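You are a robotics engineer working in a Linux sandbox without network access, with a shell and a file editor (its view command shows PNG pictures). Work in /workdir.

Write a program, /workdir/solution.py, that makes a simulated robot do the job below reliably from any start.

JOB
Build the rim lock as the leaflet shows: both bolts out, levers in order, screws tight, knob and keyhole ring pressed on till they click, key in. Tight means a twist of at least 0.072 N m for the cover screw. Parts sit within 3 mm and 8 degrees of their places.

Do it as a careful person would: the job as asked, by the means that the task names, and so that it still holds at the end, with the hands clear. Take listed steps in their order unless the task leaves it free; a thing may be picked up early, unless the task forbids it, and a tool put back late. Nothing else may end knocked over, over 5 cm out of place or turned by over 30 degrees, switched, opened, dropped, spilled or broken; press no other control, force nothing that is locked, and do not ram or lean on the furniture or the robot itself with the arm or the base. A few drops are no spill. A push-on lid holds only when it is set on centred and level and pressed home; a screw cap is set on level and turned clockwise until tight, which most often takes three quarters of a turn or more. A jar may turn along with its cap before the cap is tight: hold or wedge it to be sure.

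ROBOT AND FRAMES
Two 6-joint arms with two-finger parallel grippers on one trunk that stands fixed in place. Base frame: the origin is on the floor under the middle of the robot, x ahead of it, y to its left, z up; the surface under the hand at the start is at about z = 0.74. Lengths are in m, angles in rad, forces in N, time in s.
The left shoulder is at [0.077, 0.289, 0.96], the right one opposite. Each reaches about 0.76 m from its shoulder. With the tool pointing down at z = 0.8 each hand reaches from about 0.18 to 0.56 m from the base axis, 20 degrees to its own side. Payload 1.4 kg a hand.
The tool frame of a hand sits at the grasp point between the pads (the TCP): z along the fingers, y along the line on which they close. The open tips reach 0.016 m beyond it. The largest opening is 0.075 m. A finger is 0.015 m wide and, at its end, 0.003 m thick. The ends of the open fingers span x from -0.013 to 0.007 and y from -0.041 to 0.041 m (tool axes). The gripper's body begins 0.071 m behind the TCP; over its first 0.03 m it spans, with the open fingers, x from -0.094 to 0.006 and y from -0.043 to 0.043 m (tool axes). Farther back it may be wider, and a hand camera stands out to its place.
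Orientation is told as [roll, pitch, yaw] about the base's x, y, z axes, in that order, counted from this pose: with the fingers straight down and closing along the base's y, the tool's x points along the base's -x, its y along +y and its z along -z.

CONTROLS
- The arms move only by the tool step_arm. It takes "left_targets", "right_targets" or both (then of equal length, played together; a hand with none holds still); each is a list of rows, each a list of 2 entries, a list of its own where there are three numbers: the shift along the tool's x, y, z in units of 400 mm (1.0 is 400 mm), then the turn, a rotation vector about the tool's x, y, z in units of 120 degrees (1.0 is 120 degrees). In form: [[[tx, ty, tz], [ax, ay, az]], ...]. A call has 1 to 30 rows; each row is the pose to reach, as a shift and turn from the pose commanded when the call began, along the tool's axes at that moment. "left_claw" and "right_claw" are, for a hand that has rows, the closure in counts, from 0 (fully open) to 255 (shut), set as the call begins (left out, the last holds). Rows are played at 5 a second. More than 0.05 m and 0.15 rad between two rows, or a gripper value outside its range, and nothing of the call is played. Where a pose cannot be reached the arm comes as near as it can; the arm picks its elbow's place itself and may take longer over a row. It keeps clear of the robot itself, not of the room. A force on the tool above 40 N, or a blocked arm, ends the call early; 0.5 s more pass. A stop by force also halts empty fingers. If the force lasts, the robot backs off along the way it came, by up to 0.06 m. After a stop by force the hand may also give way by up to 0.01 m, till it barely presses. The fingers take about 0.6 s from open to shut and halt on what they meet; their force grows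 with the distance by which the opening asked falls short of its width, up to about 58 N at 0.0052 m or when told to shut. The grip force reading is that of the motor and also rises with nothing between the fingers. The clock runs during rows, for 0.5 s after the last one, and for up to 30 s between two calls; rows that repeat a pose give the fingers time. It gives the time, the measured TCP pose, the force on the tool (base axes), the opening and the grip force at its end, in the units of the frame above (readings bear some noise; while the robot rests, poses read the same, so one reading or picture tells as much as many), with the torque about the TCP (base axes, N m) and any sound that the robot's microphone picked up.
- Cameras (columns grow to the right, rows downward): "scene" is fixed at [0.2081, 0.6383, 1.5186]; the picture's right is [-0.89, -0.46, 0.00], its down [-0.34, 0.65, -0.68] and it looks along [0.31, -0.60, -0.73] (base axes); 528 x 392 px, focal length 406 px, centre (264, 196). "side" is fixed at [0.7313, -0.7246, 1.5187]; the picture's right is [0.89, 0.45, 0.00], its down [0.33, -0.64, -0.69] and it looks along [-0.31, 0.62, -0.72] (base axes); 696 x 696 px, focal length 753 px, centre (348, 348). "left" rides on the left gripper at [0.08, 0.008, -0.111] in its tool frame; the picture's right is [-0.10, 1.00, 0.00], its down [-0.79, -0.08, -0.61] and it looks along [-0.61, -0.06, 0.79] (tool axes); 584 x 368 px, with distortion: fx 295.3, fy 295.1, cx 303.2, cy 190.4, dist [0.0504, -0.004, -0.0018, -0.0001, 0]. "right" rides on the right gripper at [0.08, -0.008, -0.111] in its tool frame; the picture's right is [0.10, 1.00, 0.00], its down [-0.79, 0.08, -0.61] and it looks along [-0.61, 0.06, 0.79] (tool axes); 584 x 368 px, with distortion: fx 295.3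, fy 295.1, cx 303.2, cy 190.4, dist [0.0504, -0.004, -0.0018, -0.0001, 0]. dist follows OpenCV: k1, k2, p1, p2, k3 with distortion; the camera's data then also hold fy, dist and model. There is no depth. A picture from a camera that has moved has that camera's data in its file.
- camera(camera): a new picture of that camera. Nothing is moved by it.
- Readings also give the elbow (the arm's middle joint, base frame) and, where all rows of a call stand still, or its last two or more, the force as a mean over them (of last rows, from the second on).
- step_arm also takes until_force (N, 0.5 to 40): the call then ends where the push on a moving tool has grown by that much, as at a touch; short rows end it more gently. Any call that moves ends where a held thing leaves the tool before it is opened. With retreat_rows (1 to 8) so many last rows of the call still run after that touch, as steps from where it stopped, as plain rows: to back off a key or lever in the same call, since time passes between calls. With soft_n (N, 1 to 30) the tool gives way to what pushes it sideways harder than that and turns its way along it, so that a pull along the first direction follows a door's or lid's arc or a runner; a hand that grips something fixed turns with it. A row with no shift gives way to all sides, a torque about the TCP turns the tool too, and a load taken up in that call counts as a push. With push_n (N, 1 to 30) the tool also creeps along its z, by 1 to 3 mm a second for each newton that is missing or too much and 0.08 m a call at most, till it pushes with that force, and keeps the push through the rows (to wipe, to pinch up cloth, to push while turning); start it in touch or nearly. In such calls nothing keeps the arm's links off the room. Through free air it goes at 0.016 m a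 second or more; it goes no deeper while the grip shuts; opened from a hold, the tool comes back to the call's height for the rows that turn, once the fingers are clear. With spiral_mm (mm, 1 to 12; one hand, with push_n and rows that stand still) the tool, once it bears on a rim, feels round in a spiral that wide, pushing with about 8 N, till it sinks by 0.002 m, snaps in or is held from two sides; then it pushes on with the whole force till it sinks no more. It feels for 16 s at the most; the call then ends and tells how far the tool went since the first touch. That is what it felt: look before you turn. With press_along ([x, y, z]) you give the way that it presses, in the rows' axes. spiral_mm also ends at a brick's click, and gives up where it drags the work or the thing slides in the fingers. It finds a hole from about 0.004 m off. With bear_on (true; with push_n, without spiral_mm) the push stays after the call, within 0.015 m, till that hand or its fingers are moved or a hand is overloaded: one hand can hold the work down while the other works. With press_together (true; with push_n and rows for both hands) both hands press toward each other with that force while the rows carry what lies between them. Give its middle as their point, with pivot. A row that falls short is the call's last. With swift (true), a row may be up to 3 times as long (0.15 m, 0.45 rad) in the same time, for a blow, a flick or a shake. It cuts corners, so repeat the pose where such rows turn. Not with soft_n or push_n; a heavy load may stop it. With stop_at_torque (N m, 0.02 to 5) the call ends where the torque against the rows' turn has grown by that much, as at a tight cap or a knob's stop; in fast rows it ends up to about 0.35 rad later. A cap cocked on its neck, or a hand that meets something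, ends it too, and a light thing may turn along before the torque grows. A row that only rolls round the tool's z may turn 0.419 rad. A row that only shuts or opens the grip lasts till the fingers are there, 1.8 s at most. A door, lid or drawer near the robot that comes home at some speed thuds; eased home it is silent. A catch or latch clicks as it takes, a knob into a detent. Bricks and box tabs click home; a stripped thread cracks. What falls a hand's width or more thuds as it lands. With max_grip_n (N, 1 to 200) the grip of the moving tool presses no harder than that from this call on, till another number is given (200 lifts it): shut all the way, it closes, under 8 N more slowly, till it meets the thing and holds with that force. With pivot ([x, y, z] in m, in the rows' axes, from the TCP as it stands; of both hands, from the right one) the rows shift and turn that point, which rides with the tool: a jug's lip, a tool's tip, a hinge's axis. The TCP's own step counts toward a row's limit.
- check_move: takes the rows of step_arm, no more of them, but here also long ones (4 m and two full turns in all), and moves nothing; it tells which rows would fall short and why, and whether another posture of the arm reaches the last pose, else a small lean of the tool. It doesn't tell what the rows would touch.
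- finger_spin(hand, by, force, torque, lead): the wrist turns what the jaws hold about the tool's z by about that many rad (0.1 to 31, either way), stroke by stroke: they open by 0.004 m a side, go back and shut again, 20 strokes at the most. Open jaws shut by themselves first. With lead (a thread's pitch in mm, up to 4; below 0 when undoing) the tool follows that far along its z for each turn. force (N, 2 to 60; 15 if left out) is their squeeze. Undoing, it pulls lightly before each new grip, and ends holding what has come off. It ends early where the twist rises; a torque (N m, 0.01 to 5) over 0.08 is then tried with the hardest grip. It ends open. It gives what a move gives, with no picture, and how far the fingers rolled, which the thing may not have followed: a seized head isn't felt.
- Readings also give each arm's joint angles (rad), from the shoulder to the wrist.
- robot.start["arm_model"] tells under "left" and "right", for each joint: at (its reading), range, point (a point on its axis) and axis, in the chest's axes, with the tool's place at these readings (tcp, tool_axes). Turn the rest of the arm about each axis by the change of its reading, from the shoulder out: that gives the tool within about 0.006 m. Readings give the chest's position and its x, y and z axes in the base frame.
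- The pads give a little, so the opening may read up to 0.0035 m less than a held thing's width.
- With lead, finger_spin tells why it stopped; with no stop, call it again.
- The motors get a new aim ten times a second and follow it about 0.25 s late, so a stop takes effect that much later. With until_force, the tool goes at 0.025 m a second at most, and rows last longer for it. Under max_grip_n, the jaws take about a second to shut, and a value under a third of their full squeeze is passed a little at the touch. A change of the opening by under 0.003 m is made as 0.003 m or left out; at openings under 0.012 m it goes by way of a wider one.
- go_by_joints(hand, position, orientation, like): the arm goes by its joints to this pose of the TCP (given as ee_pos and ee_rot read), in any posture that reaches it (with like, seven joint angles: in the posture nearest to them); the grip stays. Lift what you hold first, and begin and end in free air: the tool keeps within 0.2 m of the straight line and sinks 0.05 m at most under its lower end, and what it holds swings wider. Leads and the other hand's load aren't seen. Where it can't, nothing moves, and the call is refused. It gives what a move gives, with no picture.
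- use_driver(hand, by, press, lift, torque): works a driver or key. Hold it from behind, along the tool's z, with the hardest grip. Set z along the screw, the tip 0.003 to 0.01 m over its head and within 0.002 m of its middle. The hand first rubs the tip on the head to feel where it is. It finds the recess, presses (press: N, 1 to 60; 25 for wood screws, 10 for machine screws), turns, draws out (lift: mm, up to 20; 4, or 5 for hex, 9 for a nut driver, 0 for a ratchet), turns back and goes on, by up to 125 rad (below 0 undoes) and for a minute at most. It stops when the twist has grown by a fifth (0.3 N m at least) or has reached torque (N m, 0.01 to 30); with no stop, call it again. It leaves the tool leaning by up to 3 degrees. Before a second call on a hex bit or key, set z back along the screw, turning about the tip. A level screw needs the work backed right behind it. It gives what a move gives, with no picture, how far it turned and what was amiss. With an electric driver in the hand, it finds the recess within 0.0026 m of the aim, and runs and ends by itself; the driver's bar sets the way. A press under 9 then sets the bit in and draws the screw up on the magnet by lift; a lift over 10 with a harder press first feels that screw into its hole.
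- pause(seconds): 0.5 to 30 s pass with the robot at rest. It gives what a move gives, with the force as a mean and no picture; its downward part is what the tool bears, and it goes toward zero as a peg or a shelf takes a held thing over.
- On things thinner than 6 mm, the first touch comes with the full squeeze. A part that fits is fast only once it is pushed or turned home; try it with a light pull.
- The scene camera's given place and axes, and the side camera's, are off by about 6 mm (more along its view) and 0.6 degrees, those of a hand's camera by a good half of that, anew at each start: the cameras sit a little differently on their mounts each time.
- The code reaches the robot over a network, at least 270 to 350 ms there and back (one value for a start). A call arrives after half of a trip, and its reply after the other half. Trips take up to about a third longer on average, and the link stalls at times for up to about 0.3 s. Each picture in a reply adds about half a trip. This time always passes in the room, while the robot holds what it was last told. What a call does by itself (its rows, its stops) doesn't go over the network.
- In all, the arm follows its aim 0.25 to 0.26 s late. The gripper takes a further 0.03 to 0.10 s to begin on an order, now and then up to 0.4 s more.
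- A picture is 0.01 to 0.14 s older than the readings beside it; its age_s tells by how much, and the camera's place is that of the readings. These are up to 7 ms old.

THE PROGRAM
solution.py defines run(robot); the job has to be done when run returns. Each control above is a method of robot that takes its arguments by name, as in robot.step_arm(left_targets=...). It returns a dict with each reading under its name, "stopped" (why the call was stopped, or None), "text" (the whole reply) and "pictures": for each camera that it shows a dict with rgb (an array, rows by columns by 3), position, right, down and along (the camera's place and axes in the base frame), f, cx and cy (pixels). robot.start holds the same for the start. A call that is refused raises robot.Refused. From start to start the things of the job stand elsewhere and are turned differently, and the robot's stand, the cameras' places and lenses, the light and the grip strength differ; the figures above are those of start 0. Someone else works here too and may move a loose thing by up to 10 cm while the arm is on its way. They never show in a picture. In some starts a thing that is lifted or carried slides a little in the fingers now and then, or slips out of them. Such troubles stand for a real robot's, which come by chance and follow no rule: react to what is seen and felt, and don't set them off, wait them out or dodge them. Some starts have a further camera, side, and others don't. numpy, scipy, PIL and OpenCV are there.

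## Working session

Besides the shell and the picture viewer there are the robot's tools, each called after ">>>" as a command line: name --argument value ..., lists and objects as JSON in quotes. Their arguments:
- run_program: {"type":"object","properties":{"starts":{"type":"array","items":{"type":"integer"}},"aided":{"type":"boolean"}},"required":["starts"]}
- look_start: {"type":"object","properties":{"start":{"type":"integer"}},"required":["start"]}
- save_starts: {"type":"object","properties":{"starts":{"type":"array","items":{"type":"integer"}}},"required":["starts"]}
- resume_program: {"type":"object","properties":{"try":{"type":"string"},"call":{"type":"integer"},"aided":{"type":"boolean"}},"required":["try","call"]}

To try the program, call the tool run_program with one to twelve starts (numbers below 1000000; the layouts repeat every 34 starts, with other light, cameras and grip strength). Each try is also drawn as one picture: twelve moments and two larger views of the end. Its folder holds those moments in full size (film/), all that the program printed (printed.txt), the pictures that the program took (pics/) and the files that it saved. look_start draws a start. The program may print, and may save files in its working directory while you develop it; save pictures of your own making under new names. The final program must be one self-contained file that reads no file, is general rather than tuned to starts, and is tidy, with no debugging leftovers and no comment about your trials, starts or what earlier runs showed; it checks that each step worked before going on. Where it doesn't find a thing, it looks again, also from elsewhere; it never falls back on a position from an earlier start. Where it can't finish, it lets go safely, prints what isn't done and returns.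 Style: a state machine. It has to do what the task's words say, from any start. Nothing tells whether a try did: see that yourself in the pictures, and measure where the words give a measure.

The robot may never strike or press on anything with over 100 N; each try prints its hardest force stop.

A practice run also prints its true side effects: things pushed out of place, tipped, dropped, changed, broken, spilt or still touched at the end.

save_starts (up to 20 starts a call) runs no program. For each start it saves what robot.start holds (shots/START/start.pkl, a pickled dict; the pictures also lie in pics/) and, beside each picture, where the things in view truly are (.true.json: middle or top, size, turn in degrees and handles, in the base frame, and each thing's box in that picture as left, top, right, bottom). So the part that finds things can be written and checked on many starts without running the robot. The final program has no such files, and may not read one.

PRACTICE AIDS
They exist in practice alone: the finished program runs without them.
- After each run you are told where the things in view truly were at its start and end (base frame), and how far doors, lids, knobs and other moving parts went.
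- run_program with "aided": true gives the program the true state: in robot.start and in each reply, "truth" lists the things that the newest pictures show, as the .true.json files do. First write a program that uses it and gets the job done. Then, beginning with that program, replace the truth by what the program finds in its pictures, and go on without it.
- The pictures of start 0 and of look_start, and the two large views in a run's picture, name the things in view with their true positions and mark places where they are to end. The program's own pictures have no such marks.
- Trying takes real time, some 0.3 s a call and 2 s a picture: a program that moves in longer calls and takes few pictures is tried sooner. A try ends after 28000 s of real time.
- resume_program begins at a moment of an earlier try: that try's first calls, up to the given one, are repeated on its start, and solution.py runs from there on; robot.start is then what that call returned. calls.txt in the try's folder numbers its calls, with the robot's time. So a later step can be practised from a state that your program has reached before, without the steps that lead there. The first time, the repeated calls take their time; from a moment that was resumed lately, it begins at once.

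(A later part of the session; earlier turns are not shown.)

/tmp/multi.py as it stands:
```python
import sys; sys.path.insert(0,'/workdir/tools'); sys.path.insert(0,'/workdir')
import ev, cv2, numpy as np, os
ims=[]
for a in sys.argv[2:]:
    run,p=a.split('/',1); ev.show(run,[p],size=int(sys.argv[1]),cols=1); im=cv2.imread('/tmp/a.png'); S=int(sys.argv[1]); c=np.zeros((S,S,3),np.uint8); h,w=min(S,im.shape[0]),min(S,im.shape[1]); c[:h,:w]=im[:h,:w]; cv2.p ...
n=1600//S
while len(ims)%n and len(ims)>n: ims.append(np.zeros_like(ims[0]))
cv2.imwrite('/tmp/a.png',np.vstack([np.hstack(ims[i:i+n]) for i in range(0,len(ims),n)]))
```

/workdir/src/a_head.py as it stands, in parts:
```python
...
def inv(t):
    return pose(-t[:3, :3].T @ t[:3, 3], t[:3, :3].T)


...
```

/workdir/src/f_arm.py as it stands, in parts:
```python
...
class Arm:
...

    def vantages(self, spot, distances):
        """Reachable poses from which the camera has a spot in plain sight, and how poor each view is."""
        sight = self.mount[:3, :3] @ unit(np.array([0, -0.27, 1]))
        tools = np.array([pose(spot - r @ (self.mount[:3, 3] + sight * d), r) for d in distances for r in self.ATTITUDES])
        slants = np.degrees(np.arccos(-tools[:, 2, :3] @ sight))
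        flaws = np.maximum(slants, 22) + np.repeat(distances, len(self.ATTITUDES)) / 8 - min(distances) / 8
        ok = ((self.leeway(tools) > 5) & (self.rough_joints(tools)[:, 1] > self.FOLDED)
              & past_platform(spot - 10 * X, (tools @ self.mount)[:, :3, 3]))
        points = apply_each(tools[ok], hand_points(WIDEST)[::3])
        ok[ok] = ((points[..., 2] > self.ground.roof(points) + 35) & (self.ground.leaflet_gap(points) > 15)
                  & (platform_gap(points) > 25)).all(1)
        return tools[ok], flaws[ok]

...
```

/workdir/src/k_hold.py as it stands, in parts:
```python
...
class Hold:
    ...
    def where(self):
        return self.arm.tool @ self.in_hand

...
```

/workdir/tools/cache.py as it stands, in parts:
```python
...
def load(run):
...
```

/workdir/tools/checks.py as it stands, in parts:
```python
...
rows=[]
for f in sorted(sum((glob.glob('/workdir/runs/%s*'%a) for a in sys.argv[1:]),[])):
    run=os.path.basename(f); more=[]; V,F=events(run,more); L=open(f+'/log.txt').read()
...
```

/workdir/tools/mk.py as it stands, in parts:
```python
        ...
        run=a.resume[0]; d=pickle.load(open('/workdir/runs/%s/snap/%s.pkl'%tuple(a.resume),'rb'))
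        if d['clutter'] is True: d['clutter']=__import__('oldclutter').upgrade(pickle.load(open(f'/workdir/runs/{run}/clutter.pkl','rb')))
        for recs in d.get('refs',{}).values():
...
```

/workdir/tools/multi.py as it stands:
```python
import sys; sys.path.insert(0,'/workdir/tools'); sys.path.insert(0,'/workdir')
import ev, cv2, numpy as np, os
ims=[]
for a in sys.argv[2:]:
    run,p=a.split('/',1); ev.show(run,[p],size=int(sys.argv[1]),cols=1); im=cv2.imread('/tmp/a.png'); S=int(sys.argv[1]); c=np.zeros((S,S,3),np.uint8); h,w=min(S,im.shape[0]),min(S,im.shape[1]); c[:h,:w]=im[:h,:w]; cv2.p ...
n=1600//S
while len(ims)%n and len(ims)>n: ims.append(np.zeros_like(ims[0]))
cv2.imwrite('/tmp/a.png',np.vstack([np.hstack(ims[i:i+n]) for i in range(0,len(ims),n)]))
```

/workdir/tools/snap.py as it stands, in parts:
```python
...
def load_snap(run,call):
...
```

View /tmp/a.png

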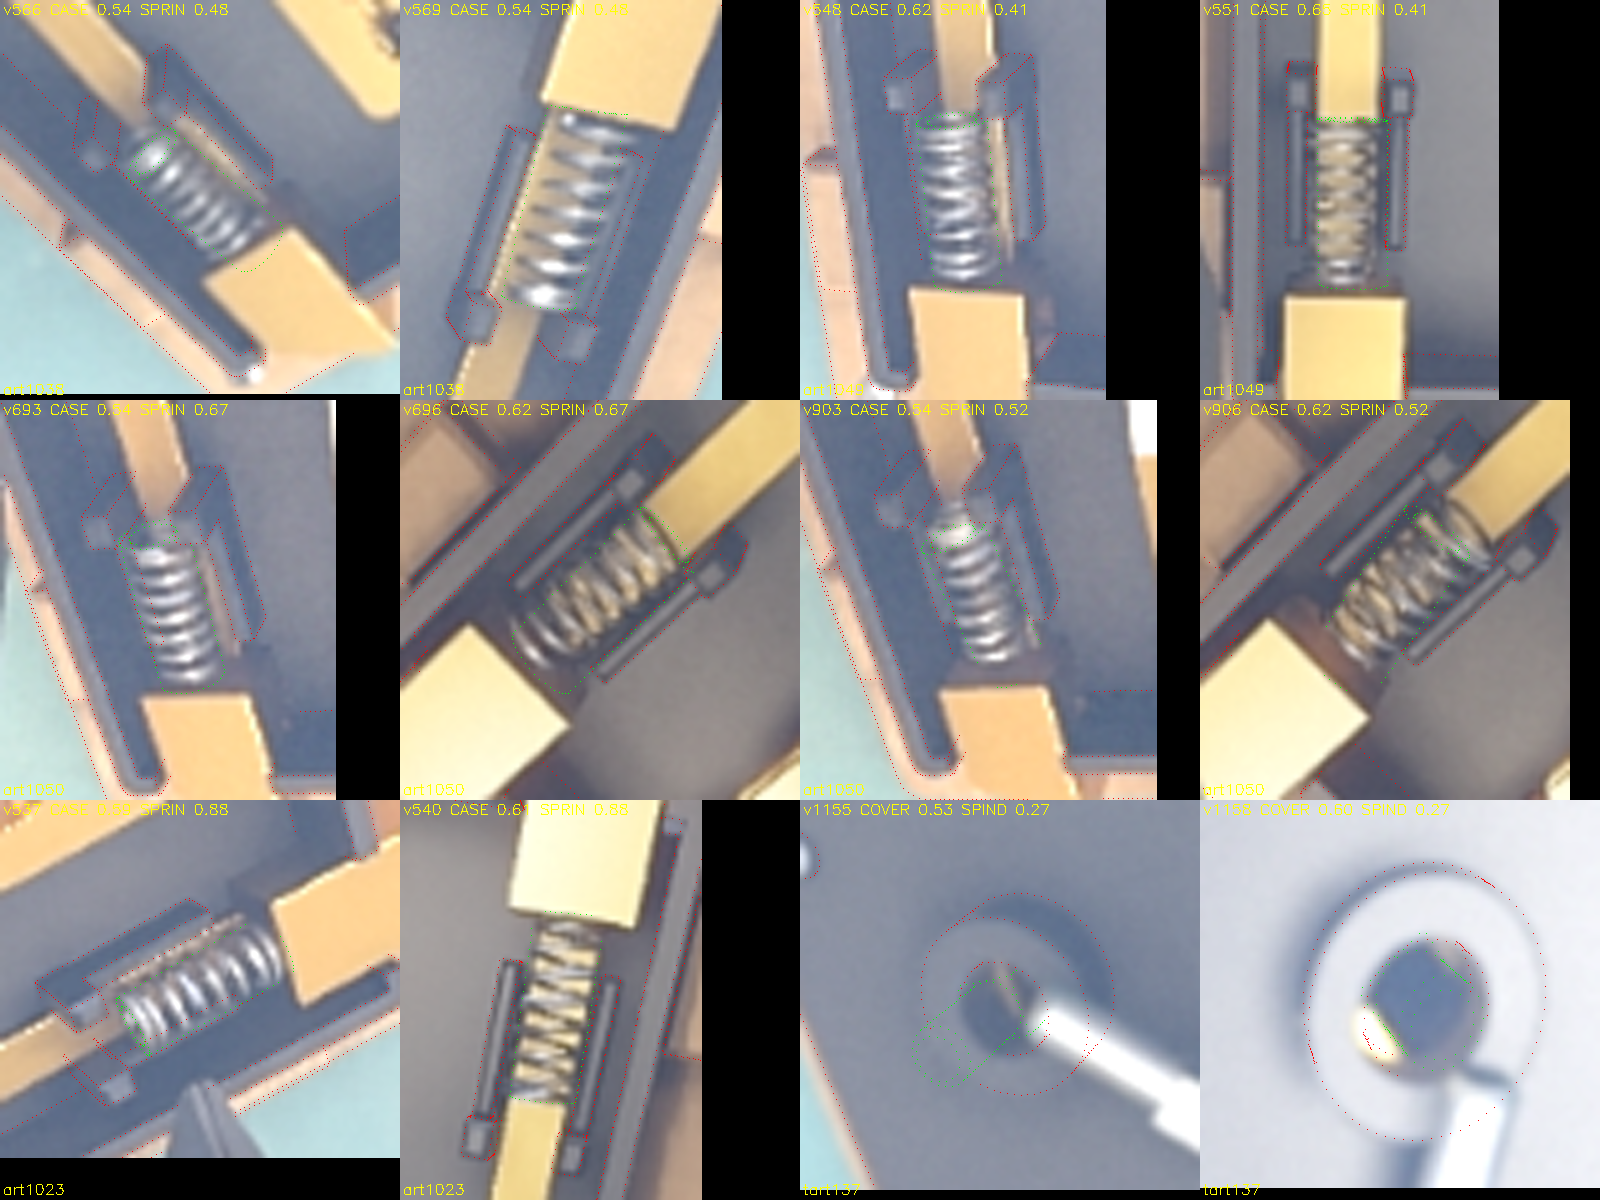

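```bash
cd /workdir && export OMP_NUM_THREADS=1; show(){ echo "## $1"; awk -v a=$2 -v b=$3 '$1>=a && $1<=b' runs/$1/log.txt | grep -v travel | cut -c1-190; }; n=$(grep -m1 "== choose second screw" runs/051_start1050/log.txt | awk '{print $1}'); show 051_start1050 $n $((n+42)); show 051_start1050 530 556; n=$(grep -m1 "== choose first screw" runs/051_start1038/log.txt | awk '{print $1}'); show 051_start1038 $n $((n+20))
```

```text
## 051_start1050
1190 3144.3    track v[1190] COVER score 0.65 moved [0.2 0.4 -0.3][0.3 -0.2 -0.1]
1190 3144.3    track v[1187, 1190] SCREW score 0.66 moved [-0.3 0.2 0.3][-0.5 -0.1 0.0]
1190 3144.3    CONVINCING first screw score 0.66 agreement 0.72
1190 3144.3 == next_part first screw (real 4820 s, cpu 330 s, 327 MB)
1190 3144.3 == choose second screw (real 4820 s, cpu 330 s, 327 MB)
1190 3144.3    plan left cost 7.5 width 8.8 at [482.2 355.1 744.0] tilt 8° relay to [269.0 103.3 742.4]
1190 3144.3 == pick second screw (real 4821 s, cpu 332 s, 327 MB)
1193 3158.2     opening left 24.3 -> 24.8 tool went [0.6 0.3 1.5]
1196 3163.2    track v[1196] SCREW score 0.30 moved [-1.0 -0.0 -0.1][-0.0 0.0 0.4]
1197 3166.7       ease  [0.8 2.3 -0.3][0.0 0.2 0.3]
1199 3168.0    track v[1199] SCREW score 0.28 moved [0.5 0.2 -0.2][0.0 0.0 -0.5]
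1200 3171.8       ease onward [0.9 2.0 -0.8][-0.1 -0.2 0.5]
1200 3171.8     landed in 1 [0.9 2.0 -1.1][-0.1 -0.2 0.5] ()
1201 3175.2     opening left 0.0 -> 8.1 tool went [-0.4 0.3 0.0]
1202 3176.8     opening left 0.0 -> 8.1 tool went [0.0 0.0 0.0]
1204 3178.1    track v[1204] SCREW score 0.20 moved [-0.0 -0.3 -0.0][-0.0 0.2 -0.1]
1207 3181.9    track v[1207] SCREW score 0.22 moved [0.1 0.2 -0.3][0.2 0.1 -0.1]
1207 3181.9 == set_down second screw (real 4846 s, cpu 332 s, 327 MB)
1210 3190.1    track v[1210] SCREW score 0.14 moved [-0.2 0.5 -0.6][0.0 0.1 0.1]
1211 3194.6       ease onward [2.6 0.6 1.6][-0.2 -0.2 0.4]
1213 3197.6    <step_arm {'max_grip_n': 200, 'left_claw': 172}> heard: thud, thud {}
1213 3197.6     opening left 24.3 -> 24.0 tool went [0.2 -0.4 -0.2]
1216 3200.7    track v[1216] SCREW score 0.11 moved [2.1 -0.1 -0.0][-0.0 -0.0 -0.5]
1216 3200.7 == find second screw (real 4863 s, cpu 332 s, 327 MB)
1216 3200.7    EXAMINE [270.7 95.2 744.0]
1224 3224.4    CONVINCING second screw score 0.14 agreement 1.00
1224 3224.4    fits 0.01 0.00 0.00 0.05 0.01 0.02 0.01 0.01 0.01 0.01 0.05 0.05 0.01 0.14 views [1221, 1224] -> False []
1226 3235.7     opening left 75.0 -> 74.8 tool went [0.5 -0.2 0.9]
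## 051_start1050
 530 1394.8     opening right 43.5 -> 43.7 tool went [-0.0 0.1 0.1]
 531 1396.4 == fasten white lever (real 1969 s, cpu 231 s, 327 MB)
 531 1396.4 == check white lever (real 1969 s, cpu 231 s, 327 MB)
 532 1398.2     opening right 75.0 -> 74.8 tool went [0.6 0.6 1.3]
 535 1402.9    track v[535] CASE score 0.55 moved [0.0 0.3 0.2][0.1 -0.3 0.0]
 538 1409.1    track v[538] CASE score 0.63 moved [-0.2 -0.2 0.5][0.0 -0.2 -0.1]
 538 1409.1    track v[535, 538] LEVER score 0.71 moved [-0.3 -0.2 0.8][-0.2 0.3 -0.3]
 538 1409.1    CONVINCING white lever score 0.71 agreement 0.89
 538 1409.1 == next_part white lever (real 1978 s, cpu 231 s, 327 MB)
 538 1409.1 == choose latch (real 1978 s, cpu 231 s, 327 MB)
 538 1409.1    plan right cost 5.4 width 10 at [515.7 -213.2 748.0] tilt 37° direct
 538 1409.1 == pick latch (real 1978 s, cpu 232 s, 327 MB)
 539 1412.6     opening right 21.0 -> 20.5 tool went [0.2 0.5 -0.5]
 543 1426.1    track v[543] LATCH score 0.70 moved [-0.1 -0.4 -0.8][0.1 0.2 -0.1]
 544 1429.5       ease  [-0.9 0.7 -0.8][0.1 0.3 0.1]
 546 1430.8    track v[546] LATCH score 0.70 moved [1.5 -0.1 -1.3][0.1 0.0 0.1]
 547 1434.7       ease onward [0.6 1.4 3.7][0.1 -0.6 0.0]
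 547 1434.7     landed in 1 [0.6 1.4 1.7][0.1 -0.6 0.0] ()
 548 1437.9     opening right 0.0 -> 9.2 tool went [2.7 0.2 0.2]
 549 1439.5     opening right 0.0 -> 8.9 tool went [0.1 -0.6 0.1]
 551 1440.8    track v[551] LATCH score 0.53 moved [-0.1 0.4 -0.6][0.9 0.4 -0.4]
 554 1445.0    track v[554] LATCH score 0.63 moved [-1.8 0.4 -0.5][0.4 -0.1 -0.6]
 554 1445.0 == fit latch (real 2006 s, cpu 233 s, 327 MB)
 554 1445.0 SETBACK fit latch Setback('the latch sits badly in the fingers')
 554 1445.0 == recover latch (real 2006 s, cpu 233 s, 327 MB)
 555 1447.5 == put_back latch (real 2008 s, cpu 233 s, 327 MB)
 555 1447.5 == set_down latch (real 2008 s, cpu 233 s, 327 MB)
## 051_start1038
 635 1568.5    track v[635] COVER score 0.64 moved [-0.2 -0.7 -0.1][-0.1 -0.1 0.1]
 635 1568.5    CONVINCING first screw score 0.21 agreement 1.00
 635 1568.5    fits 0.06 0.05 0.08 0.08 0.05 0.08 0.07 0.07 0.06 0.08 0.05 0.05 0.08 0.21 views [625, 628, 632, 635] -> True [('0.46', '[475.1 -107.9 747.0]', [-0.16, -0.97, -0.18])]
 635 1568.5 == choose first screw (real 2255 s, cpu 234 s, 316 MB)
 635 1568.5    plan left cost 11.6 width 8.8 at [475.1 -107.9 747.0] tilt 26° relay to [309.6 165.4 742.6]
 635 1568.5 == pick first screw (real 2256 s, cpu 236 s, 316 MB)
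 637 1583.0     opening left 21.3 -> 21.1 tool went [-0.8 -0.5 0.3]
 640 1590.9    track v[640] SCREW score 0.05 moved [0.5 -0.9 0.2][-0.0 0.2 0.8]
 640 1590.9 SETBACK pick first screw Setback('the first screw is not where it was')
 640 1590.9 == recover first screw (real 2269 s, cpu 236 s, 316 MB)
 642 1594.0     opening left 25.1 -> 25.1 tool went [-0.8 0.2 -1.3]
 643 1595.6 == find first screw (real 2271 s, cpu 236 s, 316 MB)
 647 1609.4    track v[647] COVER score 0.59 moved [-1.5 0.4 -0.0][-0.3 0.1 0.1]
 650 1618.0    track v[650] COVER score 0.64 moved [-0.4 -0.1 -0.2][-0.1 -0.1 0.1]
 653 1622.9    suspects [478.0 -60.0] [372.0 -34.0] [590.0 -72.0] [436.0 -14.0] [428.0 -42.0] [404.0 -106.0] last [475.1 -107.9 747.0]
 653 1622.9    EXAMINE [478.0 -60.0 752.0]
```

```bash
cd /workdir && export OMP_NUM_THREADS=1; rm -f /tmp/a.png; timeout 200 python3 tools/multi.py 400 051_start1050/1199:SCREW 051_start1050/1204:SCREW 051_start1050/1207:SCREW 051_start1050/1210:SCREW 051_start1050/1210:all 051_start1050/1216:all 051_start1050/1221:all 051_start1050/1224:all; grep -l "thud" runs/0[345]*/log.txt | while read f; do grep -B12 thud $f | grep -E "==|thud" | tail -2 | sed "s|^|$(basename $(dirname $f)) |" | cut -c1-150; done | head -40; python3 - <<'EOF'
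import sys; sys.path.insert(0,'/workdir/tools')
from snap import *
j=load_snap('051_start1050',1207); g=j.d['plan'][2]; print(np.round(g['tool'],2), g['width']); p=j.d['plan'][3]; print(np.round(p,2)); h=j.d['hold'][2]; print(np.round(p@inv(h['in_hand']),2))
EOF
```

```text
046_start120  622 1574.0 == give_up second screw (real 1826 s, cpu 187 s, 442 MB)
046_start120  627 1581.1    <step_arm {'max_grip_n': 200, 'left_claw': 184}> heard: thud {}
051_start1050 1207 3181.9 == set_down second screw (real 4846 s, cpu 332 s, 327 MB)
051_start1050 1213 3197.6    <step_arm {'max_grip_n': 200, 'left_claw': 172}> heard: thud, thud {}
[[  0.    -1.     0.     0.  ]
 [ -0.05   0.     1.   -12.82]
 [ -1.     0.    -0.05  15.75]
 [  0.     0.     0.     1.  ]] 8.8
[[ -1.    -0.02  -0.09 268.97]
 [  0.09  -0.18  -0.98 103.3 ]
 [  0.    -0.98   0.18 742.41]
 [  0.     0.     0.     1.  ]]
[[  0.09   1.    -0.01 267.67]
 [  0.99  -0.09  -0.14  90.49]
 [ -0.14  -0.    -0.99 757.01]
 [  0.     0.     0.     1.  ]]
```

View /tmp/a.png

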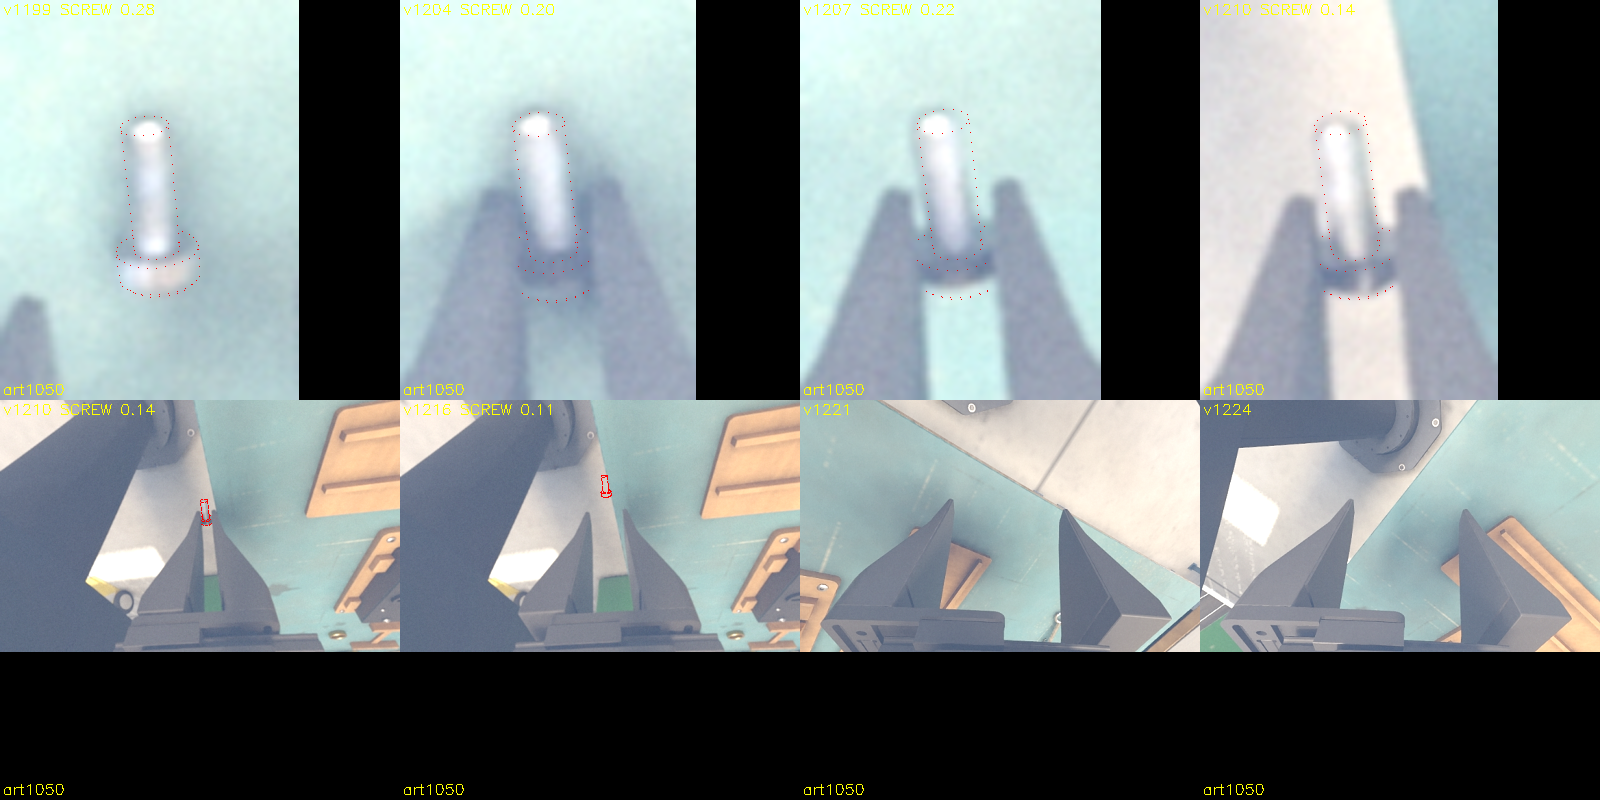

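```bash
cd /workdir && export OMP_NUM_THREADS=1; sed -n 1,110p src/e_find.py; cat > tools/cluttermaps.py <<'EOF'
import sys,glob,pickle,numpy as np,cv2,os
ims=[]
for f in sorted(sum((glob.glob('/workdir/runs/%s*'%a) for a in sys.argv[1:]),[])):
    if not os.path.exists(f+'/clutter.pkl'): continue
    c=pickle.load(open(f+'/clutter.pkl','rb')); d=c['distances'][0]; low=c['low']
    im=np.dstack([np.where(d<1,40,np.clip(120+d.astype(int)*4,0,255))]*3).astype(np.uint8)
    for x in (170,250,300): im[int((x-low[0])/2)]=(0,0,255)
    im=cv2.resize(im[::-1,::-1][-int((600-low[0])/2):],None,fx=.62,fy=.62,interpolation=cv2.INTER_AREA); cv2.putText(im,f[-4:],(2,14),0,.5,(255,0,0)); ims.append(np.pad(im,((2,2),(2,2),(0,0))))
n=1600//ims[0].shape[1]
while len(ims)%n: ims.append(np.zeros_like(ims[0]))
cv2.imwrite('/tmp/a.png',np.vstack([np.hstack(ims[i:i+n]) for i in range(0,len(ims),n)]))
EOF
rm /tmp/a.png; python3 tools/cluttermaps.py 051 047
```

```text
# ---------------------------------------------------------------- finding things by their colours

def ramp(values, low, high):
    return np.clip((values - low) / (high - low), 0, 1)


def sharpness(sights):
    """How large the table looks along some lines of sight; 1 from 250 mm straight above."""
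    return np.abs(sights[..., 2]) * 250 / (sights ** 2).sum(-1)


def silhouette(view, things, grow):
    """Marks the pixels that some things may cover."""
    mask = np.zeros(view.rgb.shape[:2], np.uint8)
    for shape, where in things:
        for corners in shape.corners:
            points = apply(where, corners)
            points = points[(points - view.eye) @ view.camera[:3, 2] > 10]
            if len(points) > 2:
                cv2.fillConvexPoly(mask, cv2.convexHull(np.rint(view.project(points)).astype(np.int32)), 1)
    return cv2.dilate(mask, np.ones((2 * grow + 1,) * 2, np.uint8)) > 0


def clarity(view, cameras, spots):
    """From 0 to 1, how well each spot on the table would show if a picture were taken from each of some poses."""
    free = np.pad(~silhouette(view, view.hand_shapes(), 14)[14:-14, 14:-14], 14).astype(np.float32)
    return np.array([sample(free, view.project(apply(view.camera @ inv(camera), spots))) * past_platform(spots, camera[:3, 3])
                     * ramp(sharpness(spots - camera[:3, 3]), 0.28, 0.55).astype(np.float32) for camera in cameras])


class Masks:
    """Pictures with values from 0 to 1, by name. They are kept packed, since there are many."""

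    def __init__(self, **masks):
        self.packed = {}
        for name, mask in masks.items():
            self[name] = mask

    def __setitem__(self, name, mask):
        self.packed[name] = zlib.compress((mask * 255).astype(np.uint8).tobytes(), 1), mask.shape

    def __getitem__(self, name):
        data, shape = self.packed[name]
        return np.frombuffer(zlib.decompress(data), np.uint8).reshape(shape) / np.float32(255)


def materials(view):
    """How much each pixel looks like each material, judged against the table near it."""
    tints = view.tints(0.8)
    light, green, blue = np.moveaxis(tints, -1, 0)
    free = ~silhouette(view, view.hand_shapes(), 4) & past_platform(view.ground(TABLE), view.eye)
    teal = free & (green > 0.1) & (green < 0.45) & (blue < 0.7 * green + 0.02) & (blue > -0.15)
    usual = np.median(tints[teal], axis=0) if teal.sum() > 500 else np.array([4.9, 0.2, 0.0])
    plain = free & (np.abs(green - usual[1]) < 0.09) & (np.abs(blue - usual[2]) < 0.06)
    bright = (light > usual[0] + 0.3) & (green > -0.03) & (blue > -0.15)
    broad = cv2.morphologyEx((bright | ~free).astype(np.uint8), cv2.MORPH_OPEN, np.ones((61, 61), np.uint8)) > 0
    sunlit = free & bright & (broad | (green > 0.06))
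    weights = ((plain & (light > usual[0] - 0.25)) | sunlit).astype(np.float32)[..., None]
    sums = cv2.GaussianBlur(np.dstack([tints * weights, weights]), (0, 0), 14)
    light, green, blue = np.moveaxis(tints - (sums[..., :3] + 0.01 * usual) / (sums[..., 3:] + 0.01), -1, 0)
    warm = ramp(-green - blue, 0.22, 0.42) * ramp(-blue, 0.02, 0.1)
    dark = ramp(-light, -0.3, -0.1) * ramp(blue - green, 0.1, 0.2) * (1 - warm)
    gloom = np.maximum(-light - 0.25, 0)    # a deep shadow is bluish
    foreign = np.maximum(ramp(-green - 0.1 * gloom, 0.04, 0.11), ramp(np.abs(blue - 0.35 * gloom), 0.1, 0.2))
    glaring = ramp(light, 0.05, 0.25) * foreign
    return Masks(free=free, table=1 - foreign, any=foreign, warm=warm, dark=dark, steel=foreign * (1 - warm),
                 brass=np.maximum(warm, glaring), white=glaring * ramp(blue, -0.22, -0.12),
                 yellow=ramp(-blue, 0.3, 0.5) * ramp(-green, 0.1, 0.2), red=ramp(blue - green, 0.5, 0.8),
                 green=ramp(green - blue, 0.25, 0.5), blue=ramp(blue, 0.2, 0.35))


class Chart:
    """What some pictures show of a level plane, seen from above.

    For each material named, `looks` tells from -1 to 1 how much each cell looks like it; slightly below 0 where it was not seen.
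    """
    CELL = 2.0
    LOW, HIGH = np.array([130.0, -660.0]), np.array([830.0, 600.0])

    def __init__(self, views, height, known, *names):
        eyes = np.array([view.eye[:2] for view in views])
        self.low = np.maximum(self.LOW, eyes.min(0) - 420)
        axes = [np.arange(a, b, self.CELL) for a, b in zip(self.low, np.minimum(self.HIGH, eyes.max(0) + 420))]
        self.cells = np.dstack([*np.meshgrid(*axes, indexing="ij"), np.full([len(a) for a in axes], height)])
        votes, weights = -0.0002, 0.001
        for view in views:
            view.materials = view.materials or materials(view)
            uv = view.project(self.cells).astype(np.float32)
            clear = view.materials["free"] * ~silhouette(view, known, 2)
            weight = cv2.remap(clear, uv, None, cv2.INTER_LINEAR) * sharpness(self.cells - view.eye).astype(np.float32) ** 4
            shares = np.array([cv2.remap(view.materials[name], uv, None, cv2.INTER_LINEAR) for name in names])
            votes, weights = votes + weight * (2 * shares - 1), weights + weight
        self.looks = votes / weights


def table_top(looks):
    """Marks the cells of a chart that lie within the table's edges, given how much each looks like the table."""
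    plain, patch = (looks > 0.3).astype(np.uint8), np.ones((11, 11), np.uint8)
    plain = cv2.morphologyEx(plain, cv2.MORPH_OPEN, patch, borderValue=0)
    return plain.any() and cv2.fillConvexPoly(plain, cv2.convexHull(cv2.findNonZero(plain)), 1) > 0


def stencils(shape, rest, yaws):
    """For each yaw, weights over the shape's footprint and over a band round it."""
    stride = 2 if shape.radius > 50 else 1
    voxels = stride * np.argwhere(shape.voxels[::stride, ::stride, ::stride])
    points = apply(rest, shape.origin + (voxels + 0.5) * shape.VOXEL)[:, :2]
    half = int(np.linalg.norm(points, axis=1).max() / Chart.CELL) + 10
```

View /tmp/a.png

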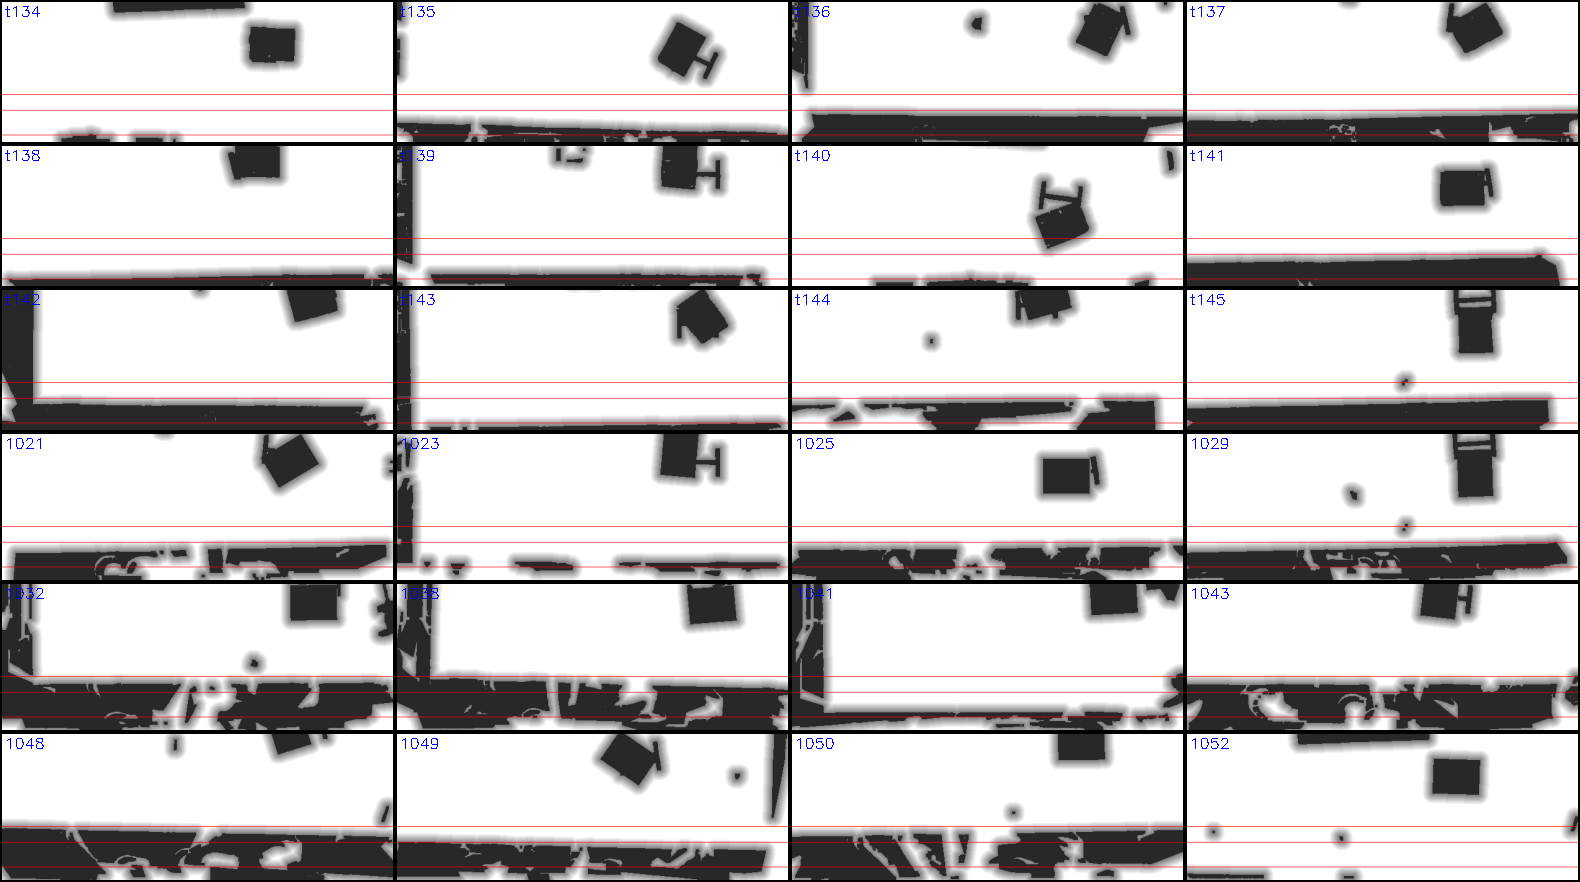

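```bash
cd /workdir && wc -l src/*.py && cat src/i_bench.py
```

```text
    98 src/a_head.py
   288 src/b_shape.py
    88 src/c_shapes.py
   148 src/d_view.py
    80 src/d_wfit.py
   188 src/e_find.py
    65 src/e_kin.py
   374 src/f_arm.py
   231 src/g_parts.py
    84 src/h_calib.py
   225 src/i_bench.py
   270 src/j_plan.py
   151 src/k_hold.py
   228 src/k_hunt.py
    70 src/k_screw.py
   283 src/l_job.py
  2871 total


# ---------------------------------------------------------------- what is known of the bench

class Bench:
    """The things on the bench, where they are, and the pictures that tell so."""
    HEADROOM, CLOSE = 22, (200, 230, 270, 340, 420)
    SPOTS = np.array(list(itertools.product(range(170, 820, 20), range(-530, 540, 20), [TABLE])))

    def __init__(self, arms):
        self.arms = arms
        self.case, self.rack, self.stand, self.driver = fixtures()
        self.parts = [*works(), *trim()]
        self.named = {part.name: part for part in self.parts}
        self.things = [self.case, self.rack, self.stand, self.driver, *self.parts]
        self.views, self.bench_views, self.lock_views = [], [], []
        self.rounds = 0
        self.clutter = None

    def others(self, *things):
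        return [(other.shape, other.where) for other in self.things if other.where is not None and other not in things]

    def over_lock(self, point, margin):
        return all(np.abs(apply(inv(self.case.where), point)[:2]) < np.add((75, 56), margin))

    def match(self, views, part, where):
        """A match for a part near a pose, by the cue that shows its edges best there."""
        cue = "shade" if self.over_lock(apply(where, part.shape.centre), 5) else part.cue
        return Match(views, part.shape, self.others(part), cue)

    def roof(self, points):
        """The height of whatever stands on the bench beneath or beside each point."""
        heights = self.clutter.roof(points)
        for shape, where in self.others():
            corners = apply(where, np.vstack(shape.corners))
            near = ((points > corners.min(0) - 20) & (points < corners.max(0) + 20))[..., :2].all(-1)
            heights[near] = np.maximum(heights[near], corners[:, 2].max())
        return heights

    def leaflet_gap(self, points):
        return self.clutter.leaflet_gap(points)

    def use(self, arm):
        """Gets the other arm out of the way of this one."""
        for other in self.arms:
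            if other is not arm:
                other.park()
        return arm

    def look_at(self, spot, distances=CLOSE):
        """A picture of a spot from the hand that can see it from most nearly above."""
        def awkwardness(arm):
            tools, flaws = arm.vantages(spot, distances)
            return (flaws + 0.05 * arm.effort(tools)).min(initial=np.inf)
        return self.use(min(self.arms, key=awkwardness)).look_at(spot, distances)

    def look_twice(self, spot, distances=CLOSE, details=()):
        """Two pictures of a spot, and of some details round it, from well apart; none if it is out of reach."""
        pairs = []
        for arm in self.arms:
            tools, flaws = arm.vantages(spot, distances)
            if len(details) and len(tools):
                own = next(view for view in self.bench_views if view.arm is arm)
                flaws += 3 * (1 - clarity(own, tools @ arm.mount, details)).sum(1)
            pairs.append((*arm.stereo(spot, tools, flaws), arm))
        _, tools, arm = min(pairs, key=lambda pair: pair[0])
        return [self.look_from(arm, tool) for tool in tools]

    def look_from(self, arm, tool):
        self.use(arm).open_wide()
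        arm.travel(tool)
        return arm.look()

    # ---- surveying

    def look_round(self):
        """Takes pictures till every spot of the bench has been in plain sight, each time from other places."""
        rng, views, wanted = np.random.default_rng(self.rounds), [], np.ones(len(self.SPOTS), np.float32)
        self.rounds += 1
        for arm in self.arms:
            self.use(arm).open_wide()
            own = arm.sign * self.SPOTS[:, 1] > 0
            spots = rng.choice(self.SPOTS[own], 200)
            tools = np.concatenate([rng.permutation(arm.vantages(spot, [340])[0])[:12] for spot in spots])
            clarities, chosen = clarity(arm.look(), tools @ arm.mount, self.SPOTS), []
            while (gains := np.minimum(clarities, wanted) @ (own * wanted ** 2)).max() > 1.5:
                chosen.append(gains.argmax())
                wanted = np.maximum(wanted - clarities[chosen[-1]], 0)
            while chosen:
                views.append(self.look_from(arm, tools[chosen.pop(arm.effort(tools[chosen]).argmin())]))
        return views

    def calibrate(self, sightings):
        adjust(self.arms, sightings)
        for view in self.views:
            view.arm.place(view)

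    def settle_case(self, sightings):
        """Calibrates on the largest group of sightings of the case that agree."""
        poses = [sighting.view.camera @ sighting.seen for sighting in sightings]
        agree = np.array([[np.linalg.norm((a - b)[:3, 3]) < 50 and angle_between(a, b) < 15 for b in poses] for a in poses])
        best = np.argmax(agree @ [sighting.score for sighting in sightings])
        self.case.where = poses[best]
        self.calibrate(list(itertools.compress(sightings, agree[best])))

    def survey(self):
        """Finds the case, measures the arms against it, and then finds everything else."""
        self.bench_views = self.look_round()
        self.views += self.bench_views
        for arm in self.arms:
            own = [view for view in self.views if view.arm is arm]
            arm.find_eye([view.picture for view in own])
            for view in own:
                arm.place(view)
        self.views += [self.look_at(place[:3, 3], [380]) for _, place in likely_places(self.case, pose(), self.views, [], 1)]
        sightings = list(filter(None, (first_sighting(self.case, view) for view in self.views)))
        if not sightings:
            raise Setback("the lock case was not found")
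        self.settle_case(sightings)
        for arm in self.arms[::-1]:
            for tool in varied_vantages(arm, self.case.middle, 6):
                self.views.append(self.look_from(arm, tool))
                sightings += filter(None, [first_sighting(self.case, self.views[-1])])
        self.settle_case(sightings)
        plain = [part for part in self.parts if part.colour != "steel"]
        things = [self.rack, self.stand, *sorted(plain, key=lambda part: -part.shape.radius)]
        for _ in range(2):
            for thing in things:
                self.locate(thing, self.views)
            self.calibrate([sighting for view in self.views for thing in (self.case, *things)
                            if thing.where is not None and (sighting := next_sighting(thing, view, self.others(thing)))])
            self.clutter = Clutter(self.views, [(shape, where) for shape, where in self.others() if shape.radius > 50])
        self.locate(self.driver, self.views)
        self.named["spindle"].where = None if self.stand.where is None else shifted(self.stand.where, Z * 4)
        for name in ("key", "spring", "first screw", "second screw"):
            self.identify(self.named[name], self.views)
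        self.clutter = Clutter(self.views, self.others())
        for arm in self.arms:
            arm.ground = self
        seats = np.vstack([apply(self.case.where @ part.home, part.shape.some(8)) for part in self.parts])
        self.lock_views = [self.register(view) for view in self.look_twice(self.case.middle, (230, 260, 290), seats)]
        for view in self.bench_views + self.lock_views:
            view.keep(self.things)
        self.views = []

    def off_leaflet(self, points):
        return self.clutter is None or self.leaflet_gap(points * (1, 1, 0) + TABLE * Z) > 6

    def on_rack(self, points):
        return self.rack.where is not None and gaps(points, [(RACK, self.rack.where)]) < Shape.REACH

    def sightings(self, thing, views):
        """The places at which some pictures may show a thing, as (likelihood, pose), the likeliest first."""
        for rest in thing.rests:
            if apply(rest, np.vstack(thing.shape.corners))[:, 2].min() < 10:
                found = search(thing, rest, views, self.others(thing), self.off_leaflet)
            else:
                found = search(thing, rest, views, self.others(thing, self.rack), self.on_rack)
            if found and found[0][0] > 0.4 * thing.least_score:
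                return found
        return []

    def locate(self, thing, views):
        """Looks for a thing in some pictures, and tells how likely it is to lie where it was found."""
        likelihood, thing.where = (self.sightings(thing, views) or [(0, None)])[0]
        thing.tumbled = likelihood > 0 and thing.cue == "tint" and sunk_share(thing.shape, thing.where, self.others(thing)) > 0.02
        return likelihood

    def identify(self, part, views):
        """Locates a part with close looks at its likeliest places, since from afar a stain or a glint may pass for it."""
        part.where = None
        for _, where in self.sightings(part, views)[:4]:
            views += self.look_twice(apply(where, part.shape.centre))
            if self.locate(part, views) > 0.5 * part.least_score + 0.12:
                break

    def sight_lock(self, view, *in_front):
        """The case's pose as a close picture has it."""
        cover = self.named["cover"]
        anchor, place = (cover, cover.home) if cover.fitted else (self.case, pose())
        match = Match([view], anchor.shape, [*self.others(anchor), *in_front])
        _, found = track(match, anchor.where, pose(anchor.middle), sigmas((1.5, 1.5, 0.6), (0.3, 0.3, 0.7)),
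                         (steps(6, 1), steps(6, 1), [0], [0], [0], steps(2, 1)))
        return found @ inv(place)

    def register(self, view):
        """Corrects a picture's camera so that it shows the case where that is known to be."""
        view.camera = self.case.where @ inv(self.sight_lock(view)) @ view.camera
        return view


class Clutter:
    """Where the table bears something that is none of the known things."""
    HEIGHT, LAYER = 28, 12

    def __init__(self, views, known):
        chart = Chart(views, TABLE + 3, known, "table")
        x, y = np.moveaxis(chart.cells[..., :2], -1, 0)
        taken = ndimage.binary_opening(chart.looks[0] < -0.5, np.ones((4, 4)))
        leaflet = ndimage.binary_opening(taken & (x > LEAFLET_FOOT) & (np.abs(y) < 500), np.ones((12, 50)))
        foot = ndimage.minimum_filter1d(np.where(leaflet, x, np.inf).min(0), 25)
        heights = np.where(leaflet, np.minimum((x - foot) / LEAFLET_SLOPE, LEAFLET_TOP), -1)
        heights[-1] = LEAFLET_TOP
        for shape, where in known:
            if shape is COVER:    # what it lies on stays behind
                taken |= (np.abs(apply(inv(where), chart.cells)[..., :2]) < shape.high[:2]).all(-1)
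        self.low = chart.low
        self.distances = np.array([ndimage.distance_transform_edt(~solid).astype(np.float16) * Chart.CELL for solid in (
            taken, *[heights >= level for level in range(0, LEAFLET_TOP + 1, self.LAYER)])])

    def _at(self, layers, points):
        cells = np.clip(np.rint((points[..., :2] - self.low) / Chart.CELL), 0, np.array(self.distances.shape[1:]) - 1)
        return self.distances[(layers, *np.moveaxis(cells.astype(int), -1, 0))]

    def gap(self, points):
        return np.maximum(self._at(0, points), points[..., 2] - TABLE - self.HEIGHT)

    def roof(self, points):
        tall = np.where(points[..., 0] > LEAFLET_FOOT + 80, 100, self.HEIGHT + 10)
        return TABLE + np.where(self._at(0, points) < 20, tall, 10)

    def leaflet_gap(self, points):
        """How far points stay from the leaflet that leans at the back of the bench."""
        up = points[..., 2] - TABLE
        return np.maximum(self._at(1 + up.clip(0, LEAFLET_TOP).astype(int) // self.LAYER, points), up - LEAFLET_TOP)
```

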